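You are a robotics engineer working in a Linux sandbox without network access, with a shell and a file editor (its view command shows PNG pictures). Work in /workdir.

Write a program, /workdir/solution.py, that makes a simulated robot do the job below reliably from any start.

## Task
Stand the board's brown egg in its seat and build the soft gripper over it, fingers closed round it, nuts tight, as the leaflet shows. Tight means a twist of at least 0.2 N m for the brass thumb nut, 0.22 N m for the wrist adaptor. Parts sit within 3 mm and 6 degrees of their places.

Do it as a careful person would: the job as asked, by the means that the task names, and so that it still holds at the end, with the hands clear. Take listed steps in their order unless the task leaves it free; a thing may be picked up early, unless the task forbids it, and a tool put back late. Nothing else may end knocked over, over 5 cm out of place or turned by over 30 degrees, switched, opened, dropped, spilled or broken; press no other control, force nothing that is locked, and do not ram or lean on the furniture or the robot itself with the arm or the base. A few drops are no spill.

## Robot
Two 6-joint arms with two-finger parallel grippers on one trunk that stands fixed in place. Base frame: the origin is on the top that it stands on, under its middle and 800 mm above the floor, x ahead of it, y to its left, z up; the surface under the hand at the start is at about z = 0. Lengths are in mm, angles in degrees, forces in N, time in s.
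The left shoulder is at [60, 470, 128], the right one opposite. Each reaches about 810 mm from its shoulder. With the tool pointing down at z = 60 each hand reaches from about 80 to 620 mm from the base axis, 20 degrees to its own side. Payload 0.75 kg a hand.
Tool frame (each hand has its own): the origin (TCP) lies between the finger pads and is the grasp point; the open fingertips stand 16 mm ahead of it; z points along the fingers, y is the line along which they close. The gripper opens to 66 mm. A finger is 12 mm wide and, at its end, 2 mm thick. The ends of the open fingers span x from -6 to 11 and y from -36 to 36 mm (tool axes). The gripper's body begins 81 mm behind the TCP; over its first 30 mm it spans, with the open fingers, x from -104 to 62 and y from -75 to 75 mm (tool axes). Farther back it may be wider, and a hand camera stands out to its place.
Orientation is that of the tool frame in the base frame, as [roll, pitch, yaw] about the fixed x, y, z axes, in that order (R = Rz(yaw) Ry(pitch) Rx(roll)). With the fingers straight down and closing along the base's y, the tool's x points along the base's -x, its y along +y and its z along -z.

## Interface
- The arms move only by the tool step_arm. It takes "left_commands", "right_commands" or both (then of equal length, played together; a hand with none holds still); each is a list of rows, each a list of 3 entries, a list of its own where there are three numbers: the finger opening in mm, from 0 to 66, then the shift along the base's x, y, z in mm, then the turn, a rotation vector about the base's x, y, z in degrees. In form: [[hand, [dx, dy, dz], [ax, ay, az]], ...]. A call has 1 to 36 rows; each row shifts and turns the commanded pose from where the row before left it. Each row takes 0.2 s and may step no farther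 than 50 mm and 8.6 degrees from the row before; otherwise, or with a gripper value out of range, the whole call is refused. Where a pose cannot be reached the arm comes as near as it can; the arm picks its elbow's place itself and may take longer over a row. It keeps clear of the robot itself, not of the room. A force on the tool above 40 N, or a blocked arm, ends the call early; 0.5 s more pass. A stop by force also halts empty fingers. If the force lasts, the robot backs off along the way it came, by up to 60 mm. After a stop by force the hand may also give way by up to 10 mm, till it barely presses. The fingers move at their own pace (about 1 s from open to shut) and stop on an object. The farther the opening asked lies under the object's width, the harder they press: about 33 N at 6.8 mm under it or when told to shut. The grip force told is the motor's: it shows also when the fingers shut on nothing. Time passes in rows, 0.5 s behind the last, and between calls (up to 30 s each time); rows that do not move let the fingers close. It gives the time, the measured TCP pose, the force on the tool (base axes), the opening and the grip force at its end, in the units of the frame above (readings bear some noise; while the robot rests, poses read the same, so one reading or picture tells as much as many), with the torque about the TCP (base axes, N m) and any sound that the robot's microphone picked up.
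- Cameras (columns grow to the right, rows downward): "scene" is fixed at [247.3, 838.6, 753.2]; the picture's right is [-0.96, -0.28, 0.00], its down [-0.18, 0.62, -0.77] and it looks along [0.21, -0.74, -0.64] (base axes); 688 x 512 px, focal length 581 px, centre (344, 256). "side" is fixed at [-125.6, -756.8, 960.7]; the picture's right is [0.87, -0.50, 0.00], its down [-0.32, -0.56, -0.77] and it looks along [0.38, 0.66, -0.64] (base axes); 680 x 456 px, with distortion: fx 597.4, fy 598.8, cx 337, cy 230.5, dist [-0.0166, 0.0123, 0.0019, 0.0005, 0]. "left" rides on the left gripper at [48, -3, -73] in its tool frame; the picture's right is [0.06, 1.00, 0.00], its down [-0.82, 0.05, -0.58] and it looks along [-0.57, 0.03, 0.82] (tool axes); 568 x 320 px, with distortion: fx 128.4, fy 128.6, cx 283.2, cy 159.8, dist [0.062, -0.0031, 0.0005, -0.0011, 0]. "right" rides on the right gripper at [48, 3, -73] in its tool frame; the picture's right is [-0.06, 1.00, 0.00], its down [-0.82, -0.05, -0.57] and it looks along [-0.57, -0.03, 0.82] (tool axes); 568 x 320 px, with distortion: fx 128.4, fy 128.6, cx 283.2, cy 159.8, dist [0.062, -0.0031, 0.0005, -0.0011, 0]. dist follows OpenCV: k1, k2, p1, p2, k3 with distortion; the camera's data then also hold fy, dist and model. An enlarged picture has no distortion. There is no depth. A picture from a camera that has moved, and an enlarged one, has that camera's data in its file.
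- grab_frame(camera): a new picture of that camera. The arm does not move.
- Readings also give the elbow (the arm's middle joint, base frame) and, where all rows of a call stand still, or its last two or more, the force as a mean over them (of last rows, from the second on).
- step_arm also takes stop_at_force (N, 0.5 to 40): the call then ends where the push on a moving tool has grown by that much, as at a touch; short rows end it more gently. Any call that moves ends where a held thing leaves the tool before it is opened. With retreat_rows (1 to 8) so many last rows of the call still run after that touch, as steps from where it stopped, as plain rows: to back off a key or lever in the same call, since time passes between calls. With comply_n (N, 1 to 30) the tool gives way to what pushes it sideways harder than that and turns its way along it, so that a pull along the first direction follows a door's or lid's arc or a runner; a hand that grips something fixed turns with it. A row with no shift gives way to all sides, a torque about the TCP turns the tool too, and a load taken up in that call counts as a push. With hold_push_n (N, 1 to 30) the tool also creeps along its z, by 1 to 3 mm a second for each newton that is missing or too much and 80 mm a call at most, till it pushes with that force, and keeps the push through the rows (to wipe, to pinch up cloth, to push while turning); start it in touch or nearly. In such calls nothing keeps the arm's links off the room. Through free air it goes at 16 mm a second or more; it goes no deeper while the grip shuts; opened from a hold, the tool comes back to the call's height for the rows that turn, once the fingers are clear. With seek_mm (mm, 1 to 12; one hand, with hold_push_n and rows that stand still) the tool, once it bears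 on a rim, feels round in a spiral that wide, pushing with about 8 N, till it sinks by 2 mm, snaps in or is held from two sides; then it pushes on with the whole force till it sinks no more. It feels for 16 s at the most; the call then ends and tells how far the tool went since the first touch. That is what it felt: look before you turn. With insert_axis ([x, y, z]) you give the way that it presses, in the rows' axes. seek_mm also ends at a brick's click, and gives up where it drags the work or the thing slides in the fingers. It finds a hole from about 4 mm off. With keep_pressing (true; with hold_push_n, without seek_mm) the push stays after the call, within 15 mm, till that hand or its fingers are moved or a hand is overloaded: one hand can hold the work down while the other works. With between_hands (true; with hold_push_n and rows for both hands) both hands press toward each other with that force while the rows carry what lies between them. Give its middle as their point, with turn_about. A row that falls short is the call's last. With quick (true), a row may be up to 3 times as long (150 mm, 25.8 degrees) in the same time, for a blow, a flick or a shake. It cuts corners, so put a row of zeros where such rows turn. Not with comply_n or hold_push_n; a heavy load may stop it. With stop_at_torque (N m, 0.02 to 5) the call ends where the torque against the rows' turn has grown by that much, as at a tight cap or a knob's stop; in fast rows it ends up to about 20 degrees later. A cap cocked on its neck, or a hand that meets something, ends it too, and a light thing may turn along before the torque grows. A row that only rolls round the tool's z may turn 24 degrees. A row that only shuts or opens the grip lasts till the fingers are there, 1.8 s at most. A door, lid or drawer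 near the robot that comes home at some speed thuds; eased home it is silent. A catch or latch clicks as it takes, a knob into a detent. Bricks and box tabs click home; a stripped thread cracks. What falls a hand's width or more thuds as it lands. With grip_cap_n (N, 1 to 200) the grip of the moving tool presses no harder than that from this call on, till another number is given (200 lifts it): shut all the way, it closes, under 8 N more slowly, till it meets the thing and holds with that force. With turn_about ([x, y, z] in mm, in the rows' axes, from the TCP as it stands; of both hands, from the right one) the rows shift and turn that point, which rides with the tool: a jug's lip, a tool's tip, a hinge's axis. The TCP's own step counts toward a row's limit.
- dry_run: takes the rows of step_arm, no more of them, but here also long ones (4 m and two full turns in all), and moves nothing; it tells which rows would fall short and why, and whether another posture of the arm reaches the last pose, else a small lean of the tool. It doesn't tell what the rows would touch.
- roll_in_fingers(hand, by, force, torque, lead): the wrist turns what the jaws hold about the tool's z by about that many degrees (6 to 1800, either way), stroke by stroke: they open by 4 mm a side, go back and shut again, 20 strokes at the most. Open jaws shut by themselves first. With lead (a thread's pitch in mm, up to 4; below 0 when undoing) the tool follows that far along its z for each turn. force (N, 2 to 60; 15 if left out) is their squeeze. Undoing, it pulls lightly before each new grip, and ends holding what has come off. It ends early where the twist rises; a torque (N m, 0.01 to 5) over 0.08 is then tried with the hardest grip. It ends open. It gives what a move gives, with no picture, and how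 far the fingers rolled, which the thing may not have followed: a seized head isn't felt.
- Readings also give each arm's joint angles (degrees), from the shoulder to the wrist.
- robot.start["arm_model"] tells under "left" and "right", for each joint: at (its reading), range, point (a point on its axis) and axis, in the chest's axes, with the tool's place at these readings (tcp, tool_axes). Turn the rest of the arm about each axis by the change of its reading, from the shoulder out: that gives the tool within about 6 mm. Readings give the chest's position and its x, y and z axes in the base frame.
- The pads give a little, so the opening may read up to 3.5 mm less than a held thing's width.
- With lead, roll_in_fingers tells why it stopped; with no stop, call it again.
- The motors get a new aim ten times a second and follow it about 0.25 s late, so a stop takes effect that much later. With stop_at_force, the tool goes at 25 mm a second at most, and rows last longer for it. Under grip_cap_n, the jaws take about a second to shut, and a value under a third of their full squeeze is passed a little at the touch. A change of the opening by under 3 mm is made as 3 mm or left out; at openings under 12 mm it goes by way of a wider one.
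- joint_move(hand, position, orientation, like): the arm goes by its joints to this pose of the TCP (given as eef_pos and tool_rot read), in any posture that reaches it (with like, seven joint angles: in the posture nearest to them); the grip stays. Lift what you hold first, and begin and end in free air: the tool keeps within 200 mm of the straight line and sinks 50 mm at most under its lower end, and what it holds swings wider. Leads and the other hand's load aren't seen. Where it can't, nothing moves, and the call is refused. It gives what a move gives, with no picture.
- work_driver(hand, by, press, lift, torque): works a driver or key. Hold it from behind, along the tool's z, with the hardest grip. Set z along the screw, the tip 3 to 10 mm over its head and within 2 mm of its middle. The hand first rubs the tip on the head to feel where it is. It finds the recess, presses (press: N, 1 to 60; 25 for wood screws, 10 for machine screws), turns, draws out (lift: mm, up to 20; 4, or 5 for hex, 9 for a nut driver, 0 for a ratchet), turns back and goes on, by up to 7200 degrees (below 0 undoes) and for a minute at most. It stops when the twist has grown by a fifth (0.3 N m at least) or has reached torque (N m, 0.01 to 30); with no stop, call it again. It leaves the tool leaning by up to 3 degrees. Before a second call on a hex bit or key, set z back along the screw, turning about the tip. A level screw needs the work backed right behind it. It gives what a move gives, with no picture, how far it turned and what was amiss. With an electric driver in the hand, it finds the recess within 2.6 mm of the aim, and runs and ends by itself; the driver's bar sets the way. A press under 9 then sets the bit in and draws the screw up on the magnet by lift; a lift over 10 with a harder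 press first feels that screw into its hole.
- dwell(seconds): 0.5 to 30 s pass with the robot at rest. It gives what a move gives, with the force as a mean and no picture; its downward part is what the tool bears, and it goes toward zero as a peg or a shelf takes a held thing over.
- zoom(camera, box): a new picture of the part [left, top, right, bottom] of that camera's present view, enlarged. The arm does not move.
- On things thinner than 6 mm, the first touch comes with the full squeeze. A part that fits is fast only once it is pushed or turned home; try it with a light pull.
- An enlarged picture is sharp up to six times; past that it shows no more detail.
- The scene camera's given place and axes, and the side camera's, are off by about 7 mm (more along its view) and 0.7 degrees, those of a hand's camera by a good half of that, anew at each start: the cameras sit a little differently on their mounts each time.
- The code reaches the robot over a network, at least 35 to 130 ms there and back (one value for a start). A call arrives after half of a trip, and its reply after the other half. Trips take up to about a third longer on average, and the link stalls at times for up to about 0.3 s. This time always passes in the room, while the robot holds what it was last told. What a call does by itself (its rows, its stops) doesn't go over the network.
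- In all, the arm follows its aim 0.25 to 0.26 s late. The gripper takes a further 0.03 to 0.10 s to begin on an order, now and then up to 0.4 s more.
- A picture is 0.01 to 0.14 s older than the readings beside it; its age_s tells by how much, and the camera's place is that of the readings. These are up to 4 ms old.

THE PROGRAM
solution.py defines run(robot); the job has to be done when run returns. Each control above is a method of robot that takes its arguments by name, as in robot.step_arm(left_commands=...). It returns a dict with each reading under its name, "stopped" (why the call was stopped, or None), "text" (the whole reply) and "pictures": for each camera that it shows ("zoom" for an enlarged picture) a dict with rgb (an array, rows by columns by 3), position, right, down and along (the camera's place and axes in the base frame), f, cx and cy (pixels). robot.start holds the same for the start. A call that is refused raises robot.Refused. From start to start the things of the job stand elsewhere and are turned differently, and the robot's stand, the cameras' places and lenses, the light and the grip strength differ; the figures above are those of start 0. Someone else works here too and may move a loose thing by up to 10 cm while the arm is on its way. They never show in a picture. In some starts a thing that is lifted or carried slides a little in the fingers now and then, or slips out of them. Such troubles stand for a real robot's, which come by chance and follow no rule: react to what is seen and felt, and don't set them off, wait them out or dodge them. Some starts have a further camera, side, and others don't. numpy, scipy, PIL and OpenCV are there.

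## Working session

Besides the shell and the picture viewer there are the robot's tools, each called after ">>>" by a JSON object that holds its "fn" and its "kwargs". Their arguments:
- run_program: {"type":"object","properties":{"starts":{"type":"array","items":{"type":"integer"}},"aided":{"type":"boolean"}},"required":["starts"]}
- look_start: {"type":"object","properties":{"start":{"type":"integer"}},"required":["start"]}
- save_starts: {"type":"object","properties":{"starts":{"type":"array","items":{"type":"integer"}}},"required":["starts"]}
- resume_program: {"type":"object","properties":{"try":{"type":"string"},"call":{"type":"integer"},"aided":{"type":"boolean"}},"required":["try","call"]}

Start 0 reads:
time: 0.0
left_eef_pos: [312.7, 166.1, 257.8]
left_tool_rot: [179.0, -0.9, 179.8]
left_wrist_force: [-0.1, 0.4, -0.1]
left_wrist_torque: [0.04, 0.02, -0.04]
left_grip_width: 65.9
left_grip_force: 0.0
left_joint angles: [50.3, 8.3, 0.0, 73.7, 0.1, 99.3, 50.1]
left_elbow: [125.9, 390.9, 416.0]
right_eef_pos: [345.6, -65.3, 257.2]
right_tool_rot: [-179.0, -0.7, -179.6]
right_wrist_force: [0.7, 1.3, 0.7]
right_wrist_torque: [-0.04, 0.05, 0.0]
right_grip_width: 65.9
right_grip_force: 0.0
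right_joint angles: [54.7, 36.4, 0.0, 29.5, 0.1, 115.4, 54.3]
right_elbow: [190.0, -285.8, 333.9]
chest position: [0.1, 0.0, 127.9]
chest axes: [[1.0, -0.0002, 0.0], [0.0002, 1.0, 0.0], [0.0, 0.0, 1.0]]
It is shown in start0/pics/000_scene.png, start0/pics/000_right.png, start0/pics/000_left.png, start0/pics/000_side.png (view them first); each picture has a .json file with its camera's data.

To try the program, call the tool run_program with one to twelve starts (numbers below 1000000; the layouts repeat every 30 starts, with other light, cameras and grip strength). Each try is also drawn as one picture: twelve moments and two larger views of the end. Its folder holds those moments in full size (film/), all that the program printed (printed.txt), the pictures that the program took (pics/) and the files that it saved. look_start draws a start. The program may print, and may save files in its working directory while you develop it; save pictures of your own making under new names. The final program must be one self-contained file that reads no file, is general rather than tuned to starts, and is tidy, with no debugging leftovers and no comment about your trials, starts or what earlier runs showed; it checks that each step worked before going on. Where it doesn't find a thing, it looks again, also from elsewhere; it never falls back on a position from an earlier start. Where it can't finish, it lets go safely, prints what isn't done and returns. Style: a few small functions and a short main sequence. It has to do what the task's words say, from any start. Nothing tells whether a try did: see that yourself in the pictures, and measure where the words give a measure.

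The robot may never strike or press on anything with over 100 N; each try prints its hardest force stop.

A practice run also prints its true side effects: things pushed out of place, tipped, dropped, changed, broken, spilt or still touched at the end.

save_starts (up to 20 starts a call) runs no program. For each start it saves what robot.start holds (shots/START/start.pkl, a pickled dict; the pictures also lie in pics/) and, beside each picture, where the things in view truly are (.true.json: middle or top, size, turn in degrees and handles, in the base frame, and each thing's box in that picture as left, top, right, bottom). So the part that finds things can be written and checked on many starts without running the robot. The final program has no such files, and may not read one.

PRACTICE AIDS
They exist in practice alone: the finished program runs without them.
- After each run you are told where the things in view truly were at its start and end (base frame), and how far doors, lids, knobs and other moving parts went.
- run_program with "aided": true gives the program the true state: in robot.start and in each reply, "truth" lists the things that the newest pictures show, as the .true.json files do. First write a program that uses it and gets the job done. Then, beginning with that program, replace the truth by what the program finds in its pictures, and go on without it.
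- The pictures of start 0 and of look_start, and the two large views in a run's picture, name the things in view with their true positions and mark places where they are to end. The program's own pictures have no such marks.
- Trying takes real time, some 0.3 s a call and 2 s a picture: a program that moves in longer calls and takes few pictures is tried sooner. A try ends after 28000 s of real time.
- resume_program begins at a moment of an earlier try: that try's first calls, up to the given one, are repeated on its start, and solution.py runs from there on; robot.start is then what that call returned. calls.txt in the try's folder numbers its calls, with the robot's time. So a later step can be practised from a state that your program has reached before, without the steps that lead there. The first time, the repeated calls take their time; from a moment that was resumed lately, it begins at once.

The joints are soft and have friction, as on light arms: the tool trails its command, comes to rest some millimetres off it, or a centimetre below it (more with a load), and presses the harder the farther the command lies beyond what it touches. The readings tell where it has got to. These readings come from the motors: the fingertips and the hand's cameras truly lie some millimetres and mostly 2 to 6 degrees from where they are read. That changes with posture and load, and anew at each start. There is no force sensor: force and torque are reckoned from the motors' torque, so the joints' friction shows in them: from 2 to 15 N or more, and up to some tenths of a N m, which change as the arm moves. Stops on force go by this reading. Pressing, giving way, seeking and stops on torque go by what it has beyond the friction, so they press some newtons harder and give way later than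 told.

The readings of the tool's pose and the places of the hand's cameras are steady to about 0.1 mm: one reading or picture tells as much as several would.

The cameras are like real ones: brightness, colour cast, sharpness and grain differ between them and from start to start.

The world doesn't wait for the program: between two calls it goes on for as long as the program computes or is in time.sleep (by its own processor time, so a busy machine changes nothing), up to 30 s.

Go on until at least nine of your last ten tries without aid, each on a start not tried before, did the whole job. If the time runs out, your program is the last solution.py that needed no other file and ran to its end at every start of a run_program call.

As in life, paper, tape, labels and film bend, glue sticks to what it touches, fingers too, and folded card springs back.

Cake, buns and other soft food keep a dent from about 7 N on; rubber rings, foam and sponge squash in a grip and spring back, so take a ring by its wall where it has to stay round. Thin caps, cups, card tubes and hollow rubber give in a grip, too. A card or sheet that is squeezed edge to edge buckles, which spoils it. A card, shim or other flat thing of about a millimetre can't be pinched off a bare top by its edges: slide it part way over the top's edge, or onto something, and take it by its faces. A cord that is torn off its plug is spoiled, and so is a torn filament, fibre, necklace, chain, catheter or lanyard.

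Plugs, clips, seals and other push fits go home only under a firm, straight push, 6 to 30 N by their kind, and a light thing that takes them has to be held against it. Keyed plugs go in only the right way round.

```bash
cd /workdir; ls -laR . | head -50; cat start0/pics/*.json; nproc; free -g
```

```text
.:
total 16
drwxr-xr-x  4 agent agent 4096 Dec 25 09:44 .
drwxr-xr-x 22 root  root  4096 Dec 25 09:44 ..
drwxr-xr-x  2 agent agent 4096 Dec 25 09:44 pics
drwxr-xr-x  3 agent agent 4096 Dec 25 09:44 start0

./pics:
total 8
drwxr-xr-x 2 agent agent 4096 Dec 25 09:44 .
drwxr-xr-x 4 agent agent 4096 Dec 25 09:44 ..

./start0:
total 12
drwxr-xr-x 3 agent agent 4096 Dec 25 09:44 .
drwxr-xr-x 4 agent agent 4096 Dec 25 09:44 ..
drwxr-xr-x 2 agent agent 4096 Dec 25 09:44 pics

./start0/pics:
total 1536
drwxr-xr-x 2 agent agent   4096 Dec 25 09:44 .
drwxr-xr-x 3 agent agent   4096 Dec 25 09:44 ..
-rw-r--r-- 1 agent agent    273 Jan  1  1970 000_left.json
-rw-r--r-- 1 agent agent 273310 Jan  1  1970 000_left.png
-rw-r--r-- 1 agent agent    272 Jan  1  1970 000_right.json
-rw-r--r-- 1 agent agent 260505 Jan  1  1970 000_right.png
-rw-r--r-- 1 agent agent    194 Jan  1  1970 000_scene.json
-rw-r--r-- 1 agent agent 535680 Jan  1  1970 000_scene.png
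-rw-r--r-- 1 agent agent    275 Jan  1  1970 000_side.json
-rw-r--r-- 1 agent agent 474747 Jan  1  1970 000_side.png
{"position": [265.5, 161.7, 331.7], "right": [-0.0568, 0.9982, 0.0183], "down": [0.8256, 0.0368, 0.5631], "along": [0.5614, 0.0471, -0.8262], "f": 128.4, "cx": 283.2, "cy": 159.8, "fy": 128.6, "dist": [0.062, -0.0031, 0.0005, -0.0011, 0], "model": "radial", "age_s": 0.045}{"position": [299.3, -62.0, 330.8], "right": [0.0514, 0.9985, -0.0182], "down": [0.8246, -0.0321, 0.5648], "along": [0.5633, -0.044, -0.825], "f": 128.4, "cx": 283.2, "cy": 159.8, "fy": 128.6, "dist": [0.062, -0.0031, 0.0005, -0.0011, 0], "model": "radial", "age_s": 0.02}{"position": [247.3, 838.6, 753.2], "right": [-0.9609, -0.277, 0.0], "down": [-0.1782, 0.6183, -0.7654], "along": [0.212, -0.7355, -0.6435], "f": 580.9, "cx": 344.0, "cy": 256.0, "age_s": 0.108}{"position": [-125.6, -756.8, 960.7], "right": [0.8661, -0.4999, 0.0], "down": [-0.3217, -0.5574, -0.7654], "along": [0.3827, 0.6629, -0.6435], "f": 597.4, "cx": 337.0, "cy": 230.5, "fy": 598.8, "dist": [-0.0166, 0.0123, 0.0019, 0.0005, 0], "model": "radial", "age_s": 0.071}2
               total        used        free      shared  buff/cache   available
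Mem:               3           0           3           0           0           3
Swap:              0           0           0
```

View /workdir/start0/pics/000_scene.png

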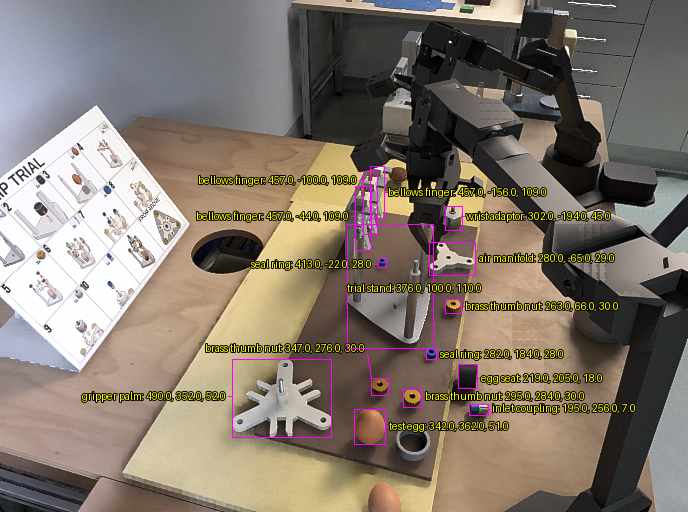

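View /workdir/start0/pics/000_side.png

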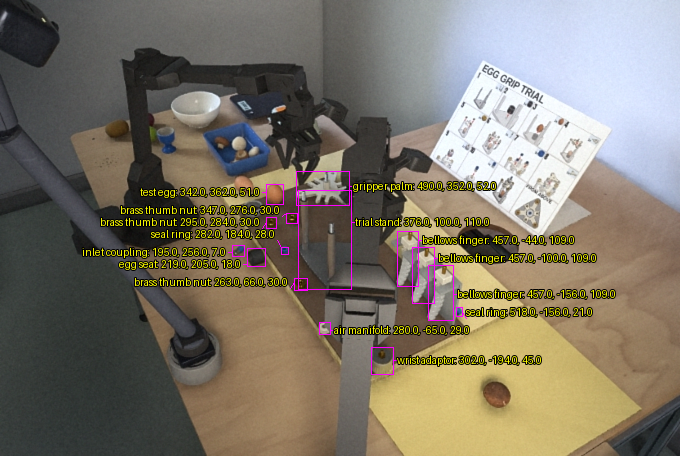

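View /workdir/start0/pics/000_left.png

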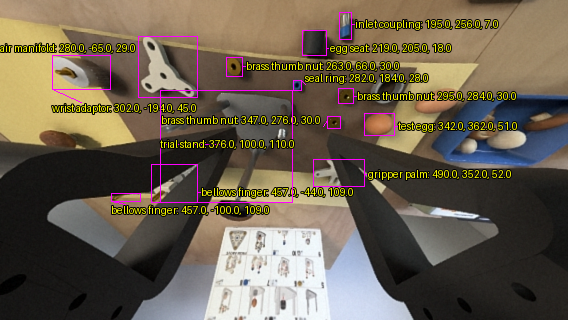

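View /workdir/start0/pics/000_right.png

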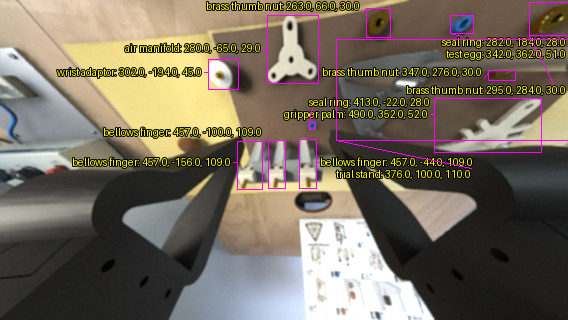

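```bash
cd /workdir; cat > solution.py <<'EOF'
import numpy as np, pickle
from PIL import Image
def run(robot):
    print({k:v for k,v in robot.start.items() if k not in ('pictures',)})
    print([m for m in dir(robot) if not m.startswith('_')])
    boxes=[('scene',[0,100,200,380]),('scene',[0,150,115,265]),('scene',[70,110,185,225]),('scene',[0,250,115,365]),('scene',[80,200,195,315]),
      ('side',[425,55,615,245]),('side',[450,55,545,150]),('side',[520,80,615,175]),('side',[425,120,520,215]),('side',[490,150,585,245]),
      ('scene',[220,340,340,450]),('scene',[340,340,500,470]),('scene',[330,220,490,360]),('scene',[330,150,490,280]),('side',[380,220,490,330]),('side',[220,170,360,300])]
    for i,(c,b) in enumerate(boxes):
        r=robot.zoom(camera=c,box=b)
        p=r['pictures']['zoom']
        print(i,p['rgb'].shape,{k:v for k,v in p.items() if k!='rgb'})
    print(r['text'])
EOF
```

```text
(no output)
```

>>> {"fn": "run_program", "kwargs": {"starts": [0], "aided": true}}

```text
start 0: the program ran to its end; ended at 1 s after 16 calls; force stops 0; side effects: none; picture: runs/001_start0/film.png
truly, at the start (base frame, mm): egg seat middle [219.0, 205.0, 18.0], turned 95.0 degrees; test egg middle [342.0, 362.0, 51.0], turned 94.0 degrees; gripper palm middle [490.0, 352.0, 52.0], turned -42.0 degrees; bellows finger middle [457.0, -44.0, 109.0], turned 0.0 degrees; seal ring middle [518.0, -156.0, 21.0], turned 102.0 degrees; bellows finger middle [457.0, -100.0, 109.0], turned 0.0 degrees; seal ring middle [413.0, -22.0, 28.0], turned 82.0 degrees; bellows finger middle [457.0, -156.0, 109.0], turned 0.0 degrees; seal ring middle [282.0, 184.0, 28.0], turned -9.0 degrees; air manifold middle [280.0, -65.0, 29.0], turned -90.0 degrees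; brass thumb nut middle [347.0, 276.0, 30.0], turned -73.0 degrees; brass thumb nut middle [295.0, 284.0, 30.0], turned -174.0 degrees; brass thumb nut middle [263.0, 66.0, 30.0], turned -74.0 degrees; wrist adaptor middle [302.0, -194.0, 45.0], turned -32.0 degrees; inlet coupling middle [195.0, 256.0, 7.0], turned 111.0 degrees; trial stand middle [376.0, 100.0, 110.0], turned -90.0 degrees
truly, at the end (base frame, mm): egg seat middle [219.0, 205.0, 18.0], turned 95.0 degrees; test egg middle [342.0, 362.0, 51.0], turned 94.0 degrees; gripper palm middle [490.0, 352.0, 52.0], turned -42.0 degrees; bellows finger middle [457.0, -44.0, 109.0], turned 0.0 degrees; seal ring middle [518.0, -156.0, 21.0], turned 102.0 degrees; bellows finger middle [457.0, -100.0, 109.0], turned 0.0 degrees; seal ring middle [413.0, -22.0, 28.0], turned 82.0 degrees; bellows finger middle [457.0, -156.0, 109.0], turned 0.0 degrees; seal ring middle [282.0, 184.0, 28.0], turned -9.0 degrees; air manifold middle [280.0, -65.0, 29.0], turned -90.0 degrees; brass thumb nut middle [347.0, 276.0, 30.0], turned -73.0 degrees; brass thumb nut middle [295.0, 284.0, 30.0], turned -174.0 degrees; brass thumb nut middle [263.0, 66.0, 30.0], turned -74.0 degrees; wrist adaptor middle [302.0, -194.0, 45.0], turned -32.0 degrees; inlet coupling middle [195.0, 256.0, 7.0], turned 111.0 degrees; trial stand middle [376.0, 100.0, 110.0], turned -90.0 degrees
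 960.7]), 'right': array([ 0.8661, -0.4999,  0.    ]), 'down': array([-0.3217, -0.5574, -0.7654]), 'along': array([ 0.3827,  0.6629, -0.6435]), 'f': 2848.6, 'cx': -427.5, 'cy': 839.0, 'age_s': 0.082}
7 (455, 680, 3) {'position': array([-125.6, -756.8,  960.7]), 'right': array([ 0.8661, -0.4999,  0.    ]), 'down': array([-0.3217, -0.5574, -0.7654]), 'along': array([ 0.3827,  0.6629, -0.6435]), 'f': 2848.6, 'cx': -762.5, 'cy': 720.2, 'age_s': 0.075}
8 (455, 680, 3) {'position': array([-125.6, -756.8,  960.7]), 'right': array([ 0.8661, -0.4999,  0.    ]), 'down': array([-0.3217, -0.5574, -0.7654]), 'along': array([ 0.3827,  0.6629, -0.6435]), 'f': 2858.4, 'cx': -309.2, 'cy': 529.5, 'age_s': 0.069}
9 (455, 680, 3) {'position': array([-125.6, -756.8,  960.7]), 'right': array([ 0.8661, -0.4999,  0.    ]), 'down': array([-0.3217, -0.5574, -0.7654]), 'along': array([ 0.3827,  0.6629, -0.6435]), 'f': 2858.4, 'cx': -621.2, 'cy': 386.4, 'age_s': 0.062}
10 (512, 688, 3) {'position': array([247.3, 838.6, 753.2]), 'right': array([-0.9609, -0.277 ,  0.    ]), 'down': array([-0.1782,  0.6183, -0.7654]), 'along': array([ 0.212 , -0.7355, -0.6435]), 'f': 2703.9, 'cx': 641.9, 'cy': -391.0, 'age_s': 0.093}
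11 (512, 688, 3) {'position': array([247.3, 838.6, 753.2]), 'right': array([-0.9609, -0.277 ,  0.    ]), 'down': array([-0.1782,  0.6183, -0.7654]), 'along': array([ 0.212 , -0.7355, -0.6435]), 'f': 2287.9, 'cx': 44.7, 'cy': -330.8, 'age_s': 0.086}
12 (512, 688, 3) {'position': array([247.3, 838.6, 753.2]), 'right': array([-0.9609, -0.277 ,  0.    ]), 'down': array([-0.1782,  0.6183, -0.7654]), 'along': array([ 0.212 , -0.7355, -0.6435]), 'f': 2124.5, 'cx': 102.6, 'cy': 131.7, 'age_s': 0.08}
13 (512, 688, 3) {'position': array([247.3, 838.6, 753.2]), 'right': array([-0.9609, -0.277 ,  0.    ]), 'down': array([-0.1782,  0.6183, -0.7654]), 'along': array([ 0.212 , -0.7355, -0.6435]), 'f': 2287.9, 'cx': 84.1, 'cy': 417.5, 'age_s': 0.073}
14 (455, 680, 3) {'position': array([-125.6, -756.8,  960.7]), 'right': array([ 0.8661, -0.4999,  0.    ]), 'down': array([-0.3217, -0.5574, -0.7654]), 'along': array([ 0.3827,  0.6629, -0.6435]), 'f': 2478.7, 'cx': -67.0, 'cy': 43.8, 'age_s': 0.086}
15 (455, 680, 3) {'position': array([-125.6, -756.8,  960.7]), 'right': array([ 0.8661, -0.4999,  0.    ]), 'down': array([-0.3217, -0.5574, -0.7654]), 'along': array([ 0.3827,  0.6629, -0.6435]), 'f': 2096.9, 'cx': 505.1, 'cy': 212.1, 'age_s': 0.079}
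3.51 times; it has an f, cx and cy of its own
```

>>> {"fn": "save_starts", "kwargs": {"starts": [0,1,2,3,4,5,6,7,8,9,10,11,12,13,14,15,16,17,18,19]}}

```text
shots/0: start.pkl, pics/000_scene.true.json, pics/000_right.true.json, pics/000_left.true.json, pics/000_side.true.json
shots/1: start.pkl, pics/000_scene.true.json, pics/000_right.true.json, pics/000_left.true.json, pics/000_side.true.json
shots/2: start.pkl, pics/000_scene.true.json, pics/000_right.true.json, pics/000_left.true.json, pics/000_side.true.json
shots/3: start.pkl, pics/000_scene.true.json, pics/000_right.true.json, pics/000_left.true.json, pics/000_side.true.json
shots/4: start.pkl, pics/000_scene.true.json, pics/000_right.true.json, pics/000_left.true.json, pics/000_side.true.json
shots/5: start.pkl, pics/000_scene.true.json, pics/000_right.true.json, pics/000_left.true.json, pics/000_side.true.json
shots/6: start.pkl, pics/000_scene.true.json, pics/000_right.true.json, pics/000_left.true.json, pics/000_side.true.json
shots/7: start.pkl, pics/000_scene.true.json, pics/000_right.true.json, pics/000_left.true.json, pics/000_side.true.json
shots/8: start.pkl, pics/000_scene.true.json, pics/000_right.true.json, pics/000_left.true.json, pics/000_side.true.json
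shots/9: start.pkl, pics/000_scene.true.json, pics/000_right.true.json, pics/000_left.true.json, pics/000_side.true.json
shots/10: start.pkl, pics/000_scene.true.json, pics/000_right.true.json, pics/000_left.true.json, pics/000_side.true.json
shots/11: start.pkl, pics/000_scene.true.json, pics/000_right.true.json, pics/000_left.true.json, pics/000_side.true.json
shots/12: start.pkl, pics/000_scene.true.json, pics/000_right.true.json, pics/000_left.true.json, pics/000_side.true.json
shots/13: start.pkl, pics/000_scene.true.json, pics/000_right.true.json, pics/000_left.true.json, pics/000_side.true.json
shots/14: start.pkl, pics/000_scene.true.json, pics/000_right.true.json, pics/000_left.true.json, pics/000_side.true.json
shots/15: start.pkl, pics/000_scene.true.json, pics/000_right.true.json, pics/000_left.true.json, pics/000_side.true.json
shots/16: start.pkl, pics/000_scene.true.json, pics/000_right.true.json, pics/000_left.true.json, pics/000_side.true.json
shots/17: start.pkl, pics/000_scene.true.json, pics/000_right.true.json, pics/000_left.true.json, pics/000_side.true.json
shots/18: start.pkl, pics/000_scene.true.json, pics/000_right.true.json, pics/000_left.true.json, pics/000_side.true.json
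shots/19: start.pkl, pics/000_scene.true.json, pics/000_right.true.json, pics/000_left.true.json, pics/000_side.true.json
```

```bash
cd /workdir; ls -R runs/001_start0 | head -80; head -c 6000 runs/001_start0/printed.txt; cat shots/0/pics/000_scene.true.json | head -c 3000; python3 -c "import sys,cv2,scipy,numpy;print(sys.version,cv2.__version__,scipy.__version__,numpy.__version__)"; pip list 2>/dev/null | head -50; which gcc g++ cc
```

```text
runs/001_start0:
calls.txt
film
film.png
pics
printed.txt
solution.py

runs/001_start0/film:
00_0s.png
01_0s.png
02_0s.png
03_0s.png
04_0s.png
05_0s.png
06_1s.png
07_1s.png
08_1s.png
09_1s.png
10_1s.png
11_1s.png

runs/001_start0/pics:
000_left.json
000_left.png
000_right.json
000_right.png
000_scene.json
000_scene.png
000_side.json
000_side.png
001_zoom.json
001_zoom.png
002_zoom.json
002_zoom.png
003_zoom.json
003_zoom.png
004_zoom.json
004_zoom.png
005_zoom.json
005_zoom.png
006_zoom.json
006_zoom.png
007_zoom.json
007_zoom.png
008_zoom.json
008_zoom.png
009_zoom.json
009_zoom.png
010_zoom.json
010_zoom.png
011_zoom.json
011_zoom.png
012_zoom.json
012_zoom.png
013_zoom.json
013_zoom.png
014_zoom.json
014_zoom.png
015_zoom.json
015_zoom.png
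016_zoom.json
016_zoom.png
{'stopped': None, 'text': 'time: 0.0\nleft_eef_pos: [312.7, 166.1, 257.8]\nleft_tool_rot: [179.0, -0.9, 179.8]\nleft_wrist_force: [-0.1, 0.4, -0.1]\nleft_wrist_torque: [0.04, 0.02, -0.04]\nleft_grip_width: 65.9\nleft_grip_force: 0.0\nleft_joint angles: [50.3, 8.3, 0.0, 73.7, 0.1, 99.3, 50.1]\nleft_elbow: [125.9, 390.9, 416.0]\nright_eef_pos: [345.6, -65.3, 257.2]\nright_tool_rot: [-179.0, -0.7, -179.6]\nright_wrist_force: [0.7, 1.3, 0.7]\nright_wrist_torque: [-0.04, 0.05, 0.0]\nright_grip_width: 65.9\nright_grip_force: 0.0\nright_joint angles: [54.7, 36.4, 0.0, 29.5, 0.1, 115.4, 54.3]\nright_elbow: [190.0, -285.8, 333.9]\nchest position: [0.1, 0.0, 127.9]\nchest axes: [[1.0, -0.0002, 0.0], [0.0002, 1.0, 0.0], [0.0, 0.0, 1.0]]', 'time': 0.0, 'left_eef_pos': [312.7, 166.1, 257.8], 'left_tool_rot': [179.0, -0.9, 179.8], 'left_wrist_force': [-0.1, 0.4, -0.1], 'left_wrist_torque': [0.04, 0.02, -0.04], 'left_grip_width': 65.9, 'left_grip_force': 0.0, 'left_joint angles': [50.3, 8.3, 0.0, 73.7, 0.1, 99.3, 50.1], 'left_elbow': [125.9, 390.9, 416.0], 'right_eef_pos': [345.6, -65.3, 257.2], 'right_tool_rot': [-179.0, -0.7, -179.6], 'right_wrist_force': [0.7, 1.3, 0.7], 'right_wrist_torque': [-0.04, 0.05, 0.0], 'right_grip_width': 65.9, 'right_grip_force': 0.0, 'right_joint angles': [54.7, 36.4, 0.0, 29.5, 0.1, 115.4, 54.3], 'right_elbow': [190.0, -285.8, 333.9], 'chest position': [0.1, 0.0, 127.9], 'chest axes': [[1.0, -0.0002, 0.0], [0.0002, 1.0, 0.0], [0.0, 0.0, 1.0]], 'truth': [{'name': 'egg seat', 'centre': [219.0, 205.0, 18.0], 'size': [36.0, 36.0, 28.0], 'yaw': 95.0, 'tilt': 83, 'foot_top_z': [-7.0, 43.0]}, {'name': 'test egg', 'centre': [342.0, 362.0, 51.0], 'size': [43.0, 43.0, 57.0], 'yaw': 94.0, 'tilt': 0, 'foot_top_z': [23.0, 80.0]}, {'name':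 'gripper palm', 'centre': [490.0, 352.0, 52.0], 'size': [145.0, 138.0, 58.0], 'yaw': -42.0, 'tilt': 0, 'foot_top_z': [23.0, 81.0]}, {'name': 'bellows finger', 'centre': [457.0, -44.0, 109.0], 'size': [29.0, 28.0, 142.0], 'yaw': 0.0, 'tilt': 0, 'foot_top_z': [38.0, 180.0]}, {'name': 'seal ring', 'centre': [518.0, -156.0, 21.0], 'size': [16.0, 16.0, 10.0], 'yaw': 102.0, 'tilt': 90, 'foot_top_z': [11.0, 32.0]}, {'name': 'bellows finger', 'centre': [457.0, -100.0, 109.0], 'size': [29.0, 28.0, 142.0], 'yaw': 0.0, 'tilt': 0, 'foot_top_z': [38.0, 180.0]}, {'name': 'seal ring', 'centre': [413.0, -22.0, 28.0], 'size': [16.0, 16.0, 10.0], 'yaw': 82.0, 'tilt': 0, 'foot_top_z': [23.0, 33.0]}, {'name': 'bellows finger', 'centre': [457.0, -156.0, 109.0], 'size': [29.0, 28.0, 142.0], 'yaw': 0.0, 'tilt': 0, 'foot_top_z': [38.0, 180.0]}, {'name': 'seal ring', 'centre': [282.0, 184.0, 28.0], 'size': [16.0, 16.0, 10.0], 'yaw': -9.0, 'tilt': 0, 'foot_top_z': [23.0, 33.0]}, {'name': 'air manifold', 'centre': [280.0, -65.0, 29.0], 'size': [91.0, 82.0, 12.0], 'yaw': -90.0, 'tilt': 0, 'foot_top_z': [23.0, 35.0]}, {'name': 'brass thumb nut', 'centre': [347.0, 276.0, 30.0], 'size': [26.0, 26.0, 15.0], 'yaw': -73.0, 'tilt': 0, 'foot_top_z': [23.0, 38.0]}, {'name': 'brass thumb nut', 'centre': [295.0, 284.0, 30.0], 'size': [26.0, 26.0, 15.0], 'yaw': -174.0, 'tilt': 0, 'foot_top_z': [23.0, 38.0]}, {'name': 'brass thumb nut', 'centre': [263.0, 66.0, 30.0], 'size': [26.0, 26.0, 15.0], 'yaw': -74.0, 'tilt': 0, 'foot_top_z': [23.0, 38.0]}, {'name': 'wrist adaptor', 'centre': [302.0, -194.0, 45.0], 'size': [42.0, 42.0, 45.0], 'yaw': -32.0, 'tilt': 0, 'foot_top_z': [23.0, 68.0]}, {'name': 'inlet coupling', 'centre': [195.0, 256.0, 7.0], 'size': [16.0, 16.0, 26.0], 'yaw': 111.0, 'tilt': 88, 'foot_top_z':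 [-3.0, 18.0]}, {'name': 'trial stand', 'centre': [376.0, 100.0, 110.0], 'size': [157.0, 144.0, 174.0], 'yaw': -90.0, 'tilt': 0, 'foot_top_z': [23.0, 196.0]}], 'arm_model': {'left': {'at': [50.26, 8.34, 0.0, 73.74, 0.06, 99.28, 50.06], 'range': [[-175.0, 175.0], [-104.0, 70.0], [0.0, 0.0], [2.0, 178.0], [-175.0, 175.0], [-105.0, 126.0], [-175.0, 175.0]], 'point': [[60.0, 470.0, -48.0], [60.0, 470.0, 0.0], [60.0, 470.0, 0.0], [125.5, 391.2, 288.2], [252.1, 238.9, 315.8], [315.4, 162.8, 329.6], [313.8, 164.6, 224.9]], 'axis': [[0.0, 0.0, -1.0], [0.769, 0.6393, 0.0], [0.0, 0.0, 0.0], [0.769, 0.6393, 0.0], [-0.6332, 0.7616, -0.1378], [0.7691, 0.6392, -0.001], [0.0158, -0.0175, 0.9997]], 'slides': [False, False, False, False, False, False, False], 'tcp': [312.3, 166.3, 129.9], 'tool_axes': [[-0.9999, 0.0027, 0.0151], [0.003, 0.9998, 0.0175], [-0.0151, 0.0175, -0.9997]]}, 'right': {'at': [54.74, 36.37, 0.0, 29.51, 0.07, 115.38, 54.28], 'range': [[-175.0, 175.0], [-104.0, 70.0], [0.0, 0.0], [2.0, 178.0], [-175.0, 175.0], [-105.0, 126.0], [-175.0, 175.0]], 'point': [[60.0, -470.0, -48.0], [60.0, -470.0, 0.0], [60.0, -470.0, 0.0], [190.4, -285.6, 206.3], [295.8, -136.5, 288.0], [348.5, -62.0, 328.9], [347.0, -63.8, 224.1]], 'axis': [[0.0, 0.0, 1.0], [-0.8165, 0.5773, 0.0], [0.0, 0.0, 0.0], [-0.8165, 0.5773, 0.0], [0.5269, 0.7452, 0.4086], [-0.8168, 0.5769, 0.0012], [-0.0137, -0.0173, -0.9998]], 'slides': [False, False, False, False, False, False, False], 'tcp': [345.8, -65.5, 129.2], 'tool_axes': [[-0.9999, -0.0077, 0.013], [-0.0079, 0.9998, -0.0172], [-0.0129, -0.0173, -0.9998]]}}}
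['Refused', 'start']
0 (512, 688, 3) {'position': array([247.3, 838.6, 753.2]), 'right': array([-0.9609, -0.277 ,  0.    ]), 'down': array([-0.1782,  0.6183, -0.7654]), 'along': array([ 0.212 , -0.7355, -0.6435]), 'f': 1062.2, 'cx': 629.0, 'cy': 285.3, 'age_s': 0.112}
1 (512, 688, 3) {'position': array([247.3, 838.6, 753.2]), 'right': array([-0.9609, -0.277 ,  0.    ]), 'down': array([-0.1782,  0.6183, -0.7654]), 'along': array([ 0.212 , -0.7355, -0.6435]), 'f': 2586.3, 'cx': 1531.5, 'cy': 471.9, 'age_s': 0.105}
2 (512, 688, 3) {'position': array([247.3, 838.6, 753.2]), 'right': array([-0.9609, -0.277 ,  0.    ]), 'down': array([-0.1782,  0.6183, -0.7654]), 'along': array([ 0.212 , -0.7355, -0.6435]), 'f': 2586.3, 'cx': 1307.9, 'cy': 650.0, 'age_s': 0.099}
3 (512, 688, 3) {'position': array([247.3, 838.6, 753.2]), {"time_s": 0.0, "things": [{"name": "egg seat", "centre": [219.0, 205.0, 18.0], "size": [36.0, 36.0, 28.0], "yaw": 95.0, "tilt": 83, "foot_top_z": [-7.0, 43.0], "box": [458, 364, 477, 388]}, {"name": "test egg", "centre": [342.0, 362.0, 51.0], "size": [43.0, 43.0, 57.0], "yaw": 94.0, "tilt": 0, "foot_top_z": [23.0, 80.0], "box": [354, 409, 385, 444]}, {"name": "gripper palm", "centre": [490.0, 352.0, 52.0], "size": [145.0, 138.0, 58.0], "yaw": -42.0, "tilt": 0, "foot_top_z": [23.0, 81.0], "box": [232, 359, 331, 437]}, {"name": "bellows finger", "centre": [457.0, -44.0, 109.0], "size": [29.0, 28.0, 142.0], "yaw": 0.0, "tilt": 0, "foot_top_z": [38.0, 180.0], "box": [355, 186, 371, 250]}, {"name": "seal ring", "centre": [518.0, -156.0, 21.0], "size": [16.0, 16.0, 10.0], "yaw": 102.0, "tilt": 90, "foot_top_z": [11.0, 32.0]}, {"name": "bellows finger", "centre": [457.0, -100.0, 109.0], "size": [29.0, 28.0, 142.0], "yaw": 0.0, "tilt": 0, "foot_top_z": [38.0, 180.0],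 "box": [363, 171, 377, 234]}, {"name": "seal ring", "centre": [413.0, -22.0, 28.0], "size": [16.0, 16.0, 10.0], "yaw": 82.0, "tilt": 0, "foot_top_z": [23.0, 33.0], "box": [378, 258, 386, 267]}, {"name": "bellows finger", "centre": [457.0, -156.0, 109.0], "size": [29.0, 28.0, 142.0], "yaw": 0.0, "tilt": 0, "foot_top_z": [38.0, 180.0], "box": [370, 166, 384, 218]}, {"name": "seal ring", "centre": [282.0, 184.0, 28.0], "size": [16.0, 16.0, 10.0], "yaw": -9.0, "tilt": 0, "foot_top_z": [23.0, 33.0], "box": [426, 348, 436, 359]}, {"name": "air manifold", "centre": [280.0, -65.0, 29.0], "size": [91.0, 82.0, 12.0], "yaw": -90.0, "tilt": 0, "foot_top_z": [23.0, 35.0], "box": [429, 242, 475, 275]}, {"name": "brass thumb nut", "centre": [347.0, 276.0, 30.0], "size": [26.0, 26.0, 15.0], "yaw": -73.0, "tilt": 0, "foot_top_z": [23.0, 38.0], "box": [371, 378, 388, 395]}, {"name": "brass thumb nut", "centre": [295.0, 284.0, 30.0], "size": [26.0, 26.0, 15.0], "yaw": -174.0, "tilt": 0, "foot_top_z": [23.0, 38.0], "box": [403, 389, 421, 407]}, {"name": "brass thumb nut", "centre": [263.0, 66.0, 30.0], "size": [26.0, 26.0, 15.0], "yaw": -74.0, "tilt": 0, "foot_top_z": [23.0, 38.0], "box": [445, 299, 461, 313]}, {"name": "wrist adaptor", "centre": [302.0, -194.0, 45.0], "size": [42.0, 42.0, 45.0], "yaw": -32.0, "tilt": 0, "foot_top_z": [23.0, 68.0], "box": [445, 206, 462, 230]}, {"name": "inlet coupling", "centre": [195.0, 256.0, 7.0], "size": [16.0, 16.0, 26.0], "yaw": 111.0, "tilt": 88, "foot_top_z": [-3.0, 18.0], "box": [469, 404, 488, 415]}, {"name": "trial stand", "centre": [376.0, 100.0, 110.0], "size": [157.0, 144.0, 174.0], "yaw": -90.0, "tilt": 0, "foot_top_z": [23.0, 196.0], "box": [347, 224, 433, 348]}]}3.13.15 (main, Aug  5 2026, 12:25:43) [GCC 15.3.0] 4.12.0 1.16.1 2.3.5which: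 no gcc in (/usr/local/sbin:/usr/local/bin:/usr/sbin:/usr/bin:/sbin:/bin)
which: no g++ in (/usr/local/sbin:/usr/local/bin:/usr/sbin:/usr/bin:/sbin:/bin)
which: no cc in (/usr/local/sbin:/usr/local/bin:/usr/sbin:/usr/bin:/sbin:/bin)
```

>>> {"fn": "save_starts", "kwargs": {"starts": [20,21,22,23,24,25,26,27,28,29]}}

```text
shots/20: start.pkl, pics/000_scene.true.json, pics/000_right.true.json, pics/000_left.true.json, pics/000_side.true.json
shots/21: start.pkl, pics/000_scene.true.json, pics/000_right.true.json, pics/000_left.true.json, pics/000_side.true.json
shots/22: start.pkl, pics/000_scene.true.json, pics/000_right.true.json, pics/000_left.true.json, pics/000_side.true.json
shots/23: start.pkl, pics/000_scene.true.json, pics/000_right.true.json, pics/000_left.true.json, pics/000_side.true.json
shots/24: start.pkl, pics/000_scene.true.json, pics/000_right.true.json, pics/000_left.true.json, pics/000_side.true.json
shots/25: start.pkl, pics/000_scene.true.json, pics/000_right.true.json, pics/000_left.true.json, pics/000_side.true.json
shots/26: start.pkl, pics/000_scene.true.json, pics/000_right.true.json, pics/000_left.true.json, pics/000_side.true.json
shots/27: start.pkl, pics/000_scene.true.json, pics/000_right.true.json, pics/000_left.true.json, pics/000_side.true.json
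shots/28: start.pkl, pics/000_scene.true.json, pics/000_right.true.json, pics/000_left.true.json, pics/000_side.true.json
shots/29: start.pkl, pics/000_scene.true.json, pics/000_right.true.json, pics/000_left.true.json, pics/000_side.true.json
```

View /workdir/runs/001_start0/pics/006_zoom.png

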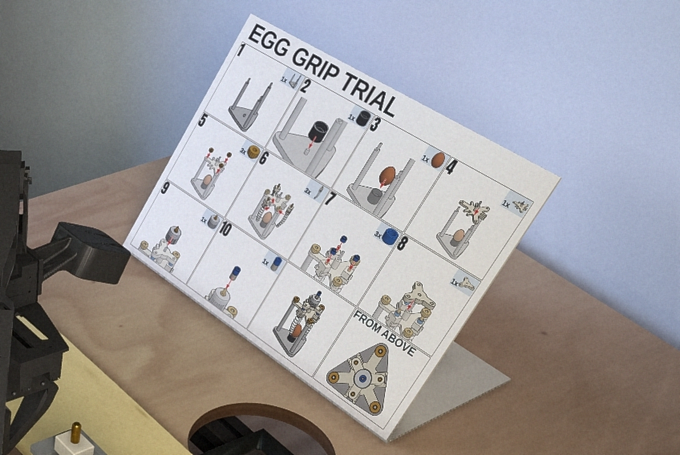

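View /workdir/runs/001_start0/pics/001_zoom.png

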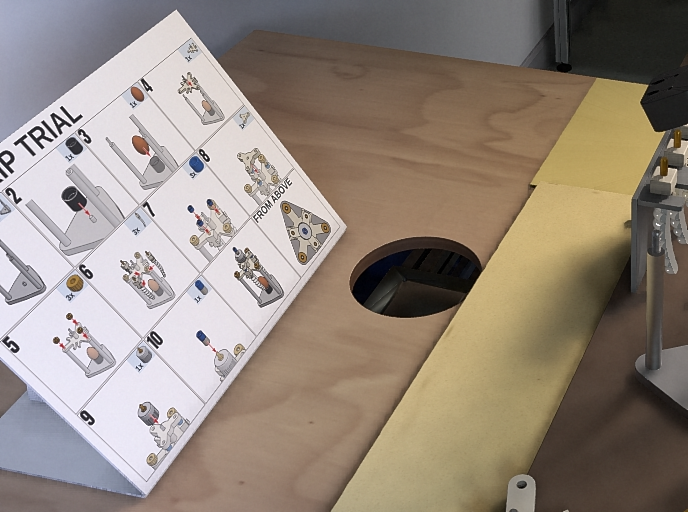

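View /workdir/runs/001_start0/pics/011_zoom.png

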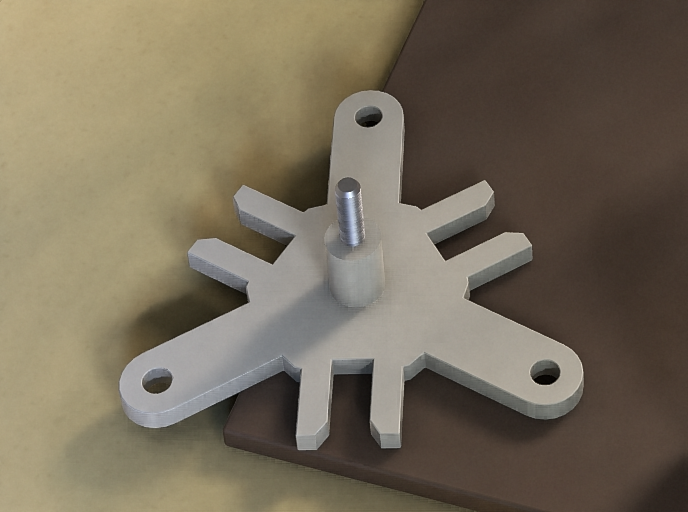

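View /workdir/runs/001_start0/pics/012_zoom.png

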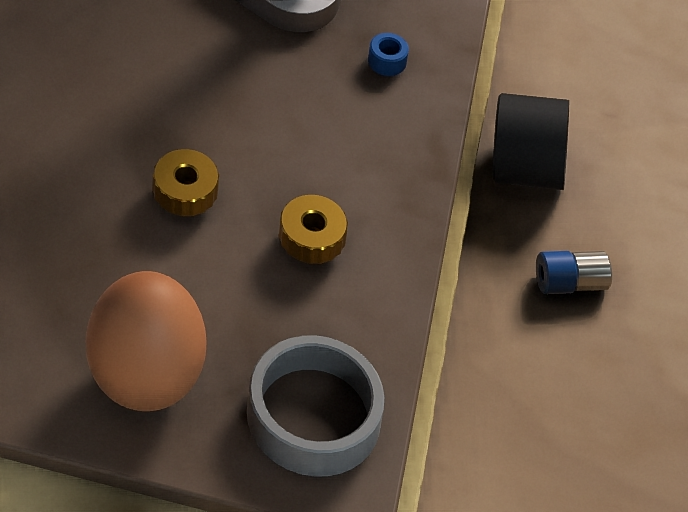

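View /workdir/runs/001_start0/pics/013_zoom.png

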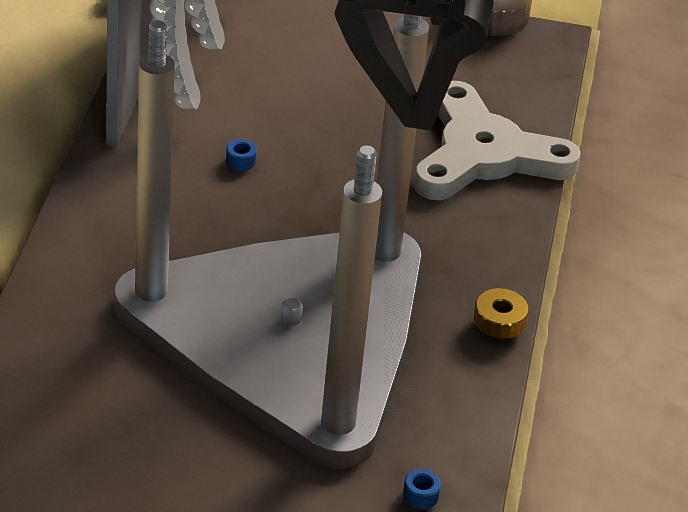

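View /workdir/runs/001_start0/pics/015_zoom.png

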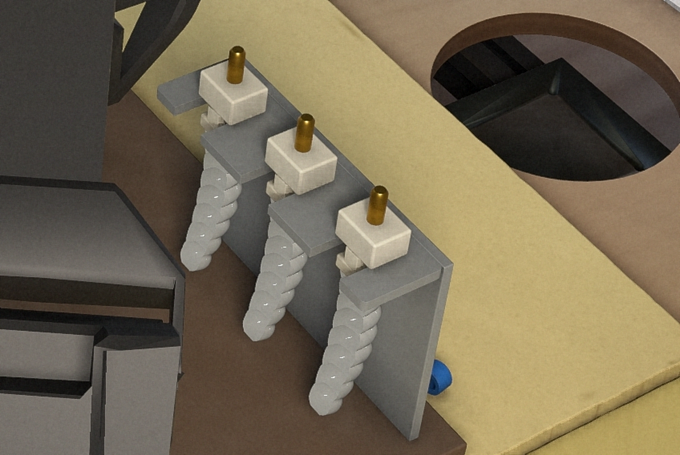

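View /workdir/runs/001_start0/film.png

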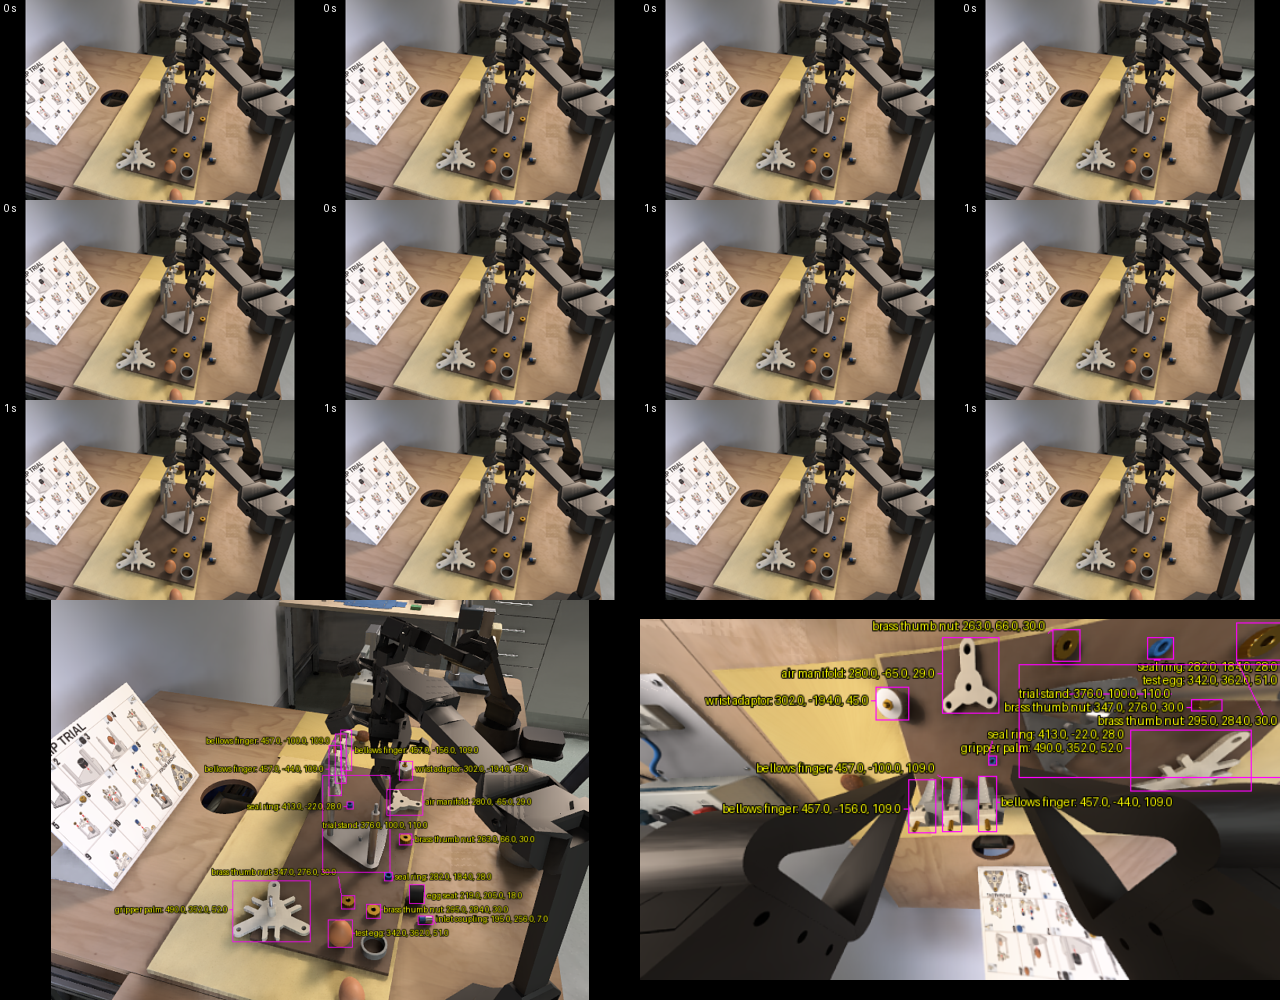

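```bash
cd /workdir; cat > lay.py <<'EOF'
import json,glob,pickle
import numpy as np
for s in range(30):
    th={}
    allt=[]
    for f in glob.glob(f'shots/{s}/pics/*.true.json'):
        for t in json.load(open(f))['things']:
            k=(t['name'],tuple(t['centre']))
            th[k]=t
    st=pickle.load(open(f'shots/{s}/start.pkl','rb'))
    print('== start',s, list(st['pictures'].keys()), st['chest position'], np.round(st['pictures']['scene']['position']), st['pictures']['scene']['rgb'].shape, st['left_eef_pos'], st['right_eef_pos'])
    print('   '+'; '.join(f"{k[0].split()[-1]} {[int(v) for v in t['centre']]} y{int(t['yaw'])} t{t['tilt']}" for k,t in sorted(th.items())))
EOF
python3 lay.py
```

```text
== start 0 ['scene', 'right', 'left', 'side'] [0.1, 0.0, 127.9] [247. 839. 753.] (512, 688, 3) [312.7, 166.1, 257.8] [345.6, -65.3, 257.2]
   manifold [280, -65, 29] y-90 t0; finger [457, -156, 109] y0 t0; finger [457, -100, 109] y0 t0; finger [457, -44, 109] y0 t0; nut [263, 66, 30] y-74 t0; nut [295, 284, 30] y-174 t0; nut [347, 276, 30] y-73 t0; seat [219, 205, 18] y95 t83; palm [490, 352, 52] y-42 t0; coupling [195, 256, 7] y111 t88; ring [282, 184, 28] y-9 t0; ring [413, -22, 28] y82 t0; ring [518, -156, 21] y102 t90; egg [342, 362, 51] y94 t0; stand [376, 100, 110] y-90 t0; adaptor [302, -194, 45] y-32 t0
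== start 1 ['scene', 'right', 'left', 'side'] [-0.1, 0.1, 128.2] [ 503. -638.  972.] (512, 688, 3) [286.7, 28.4, 256.6] [320.3, -268.1, 259.7]
   manifold [376, -286, 29] y49 t0; finger [456, -256, 109] y0 t0; finger [456, -200, 109] y0 t0; finger [456, -144, 109] y0 t0; nut [269, 113, 30] y53 t0; nut [347, 260, 30] y-90 t0; nut [478, 90, 30] y-5 t0; seat [217, 31, 18] y91 t90; palm [501, 202, 52] y166 t0; coupling [332, 101, 30] y3 t90; ring [340, 204, 28] y77 t0; ring [397, -149, 28] y-166 t0; ring [502, -144, 28] y51 t0; egg [73, 232, 20] y-135 t100; stand [376, 0, 110] y-90 t0; adaptor [253, -336, 21] y0 t90
== start 2 ['scene', 'right', 'left', 'side'] [-0.0, -0.0, 128.0] [ 857. -441.  939.] (512, 688, 3) [341.8, 88.4, 256.9] [330.2, -256.9, 259.3]
   manifold [259, -206, 29] y-90 t0; finger [457, -306, 109] y0 t0; finger [457, -250, 109] y0 t0; finger [457, -194, 109] y0 t0; nut [267, 72, 30] y37 t0; nut [275, -21, 30] y77 t0; nut [343, 150, 30] y-90 t0; seat [343, 213, 37] y69 t0; palm [483, 190, 52] y140 t0; coupling [349, 56, 30] y166 t88; ring [349, -184, 28] y4 t0; ring [397, -331, 28] y-132 t0; ring [514, -186, 23] y-37 t41; egg [280, 208, 53] y-90 t0; stand [376, -50, 110] y-90 t0; adaptor [315, -340, 45] y14 t0
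== start 3 ['scene', 'right', 'left', 'side'] [0.0, -0.2, 127.8] [377. 786. 710.] (512, 688, 3) [268.6, 107.1, 291.8] [332.7, -115.6, 257.2]
   manifold [226, -167, 29] y174 t0; finger [406, -256, 109] y0 t0; finger [407, -200, 109] y0 t0; finger [407, -144, 109] y0 t0; nut [289, 261, 30] y-99 t0; nut [310, 210, 30] y41 t0; nut [443, 137, 30] y-21 t0; seat [218, 192, 37] y23 t0; palm [455, 263, 52] y-69 t0; coupling [198, 18, 30] y-141 t88; ring [383, -317, 12] y-2 t90; ring [421, -77, 28] y-175 t0; ring [451, -166, 28] y-118 t0; egg [507, 23, 34] y-105 t88; stand [326, 0, 110] y-90 t0; adaptor [336, -118, 45] y-74 t0
== start 4 ['scene', 'right', 'left', 'side'] [-0.0, 0.1, 127.8] [ 286. -796.  924.] (512, 688, 3) [300.4, 187.2, 259.0] [265.8, -639.5, 281.5]Traceback (most recent call last):
  File "/workdir/lay.py", line 12, in <module>
    print('   '+'; '.join(f"{k[0].split()[-1]} {[int(v) for v in t['centre']]} y{int(t['yaw'])} t{t['tilt']}" for k,t in sorted(th.items())))
                ~~~~~~~~~^^^^^^^^^^^^^^^^^^^^^^^^^^^^^^^^^^^^^^^^^^^^^^^^^^^^^^^^^^^^^^^^^^^^^^^^^^^^^^^^^^^^^^^^^^^^^^^^^^^^^^^^^^^^^^^^^^^
  File "/workdir/lay.py", line 12, in <genexpr>
    print('   '+'; '.join(f"{k[0].split()[-1]} {[int(v) for v in t['centre']]} y{int(t['yaw'])} t{t['tilt']}" for k,t in sorted(th.items())))
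                                                                                     ~^^^^^^^
KeyError: 'yaw'
```

```bash
cd /workdir; python3 -c "
from PIL import Image
ims=[Image.open(f'runs/001_start0/pics/{i:03d}_zoom.png') for i in (7,8,9,10)]
W=Image.new('RGB',(1360,910))
for i,im in enumerate(ims): W.paste(im,((i%2)*680,(i//2)*455))
W.save('pics/leaf.png')
"
```

```text
(no output)
```

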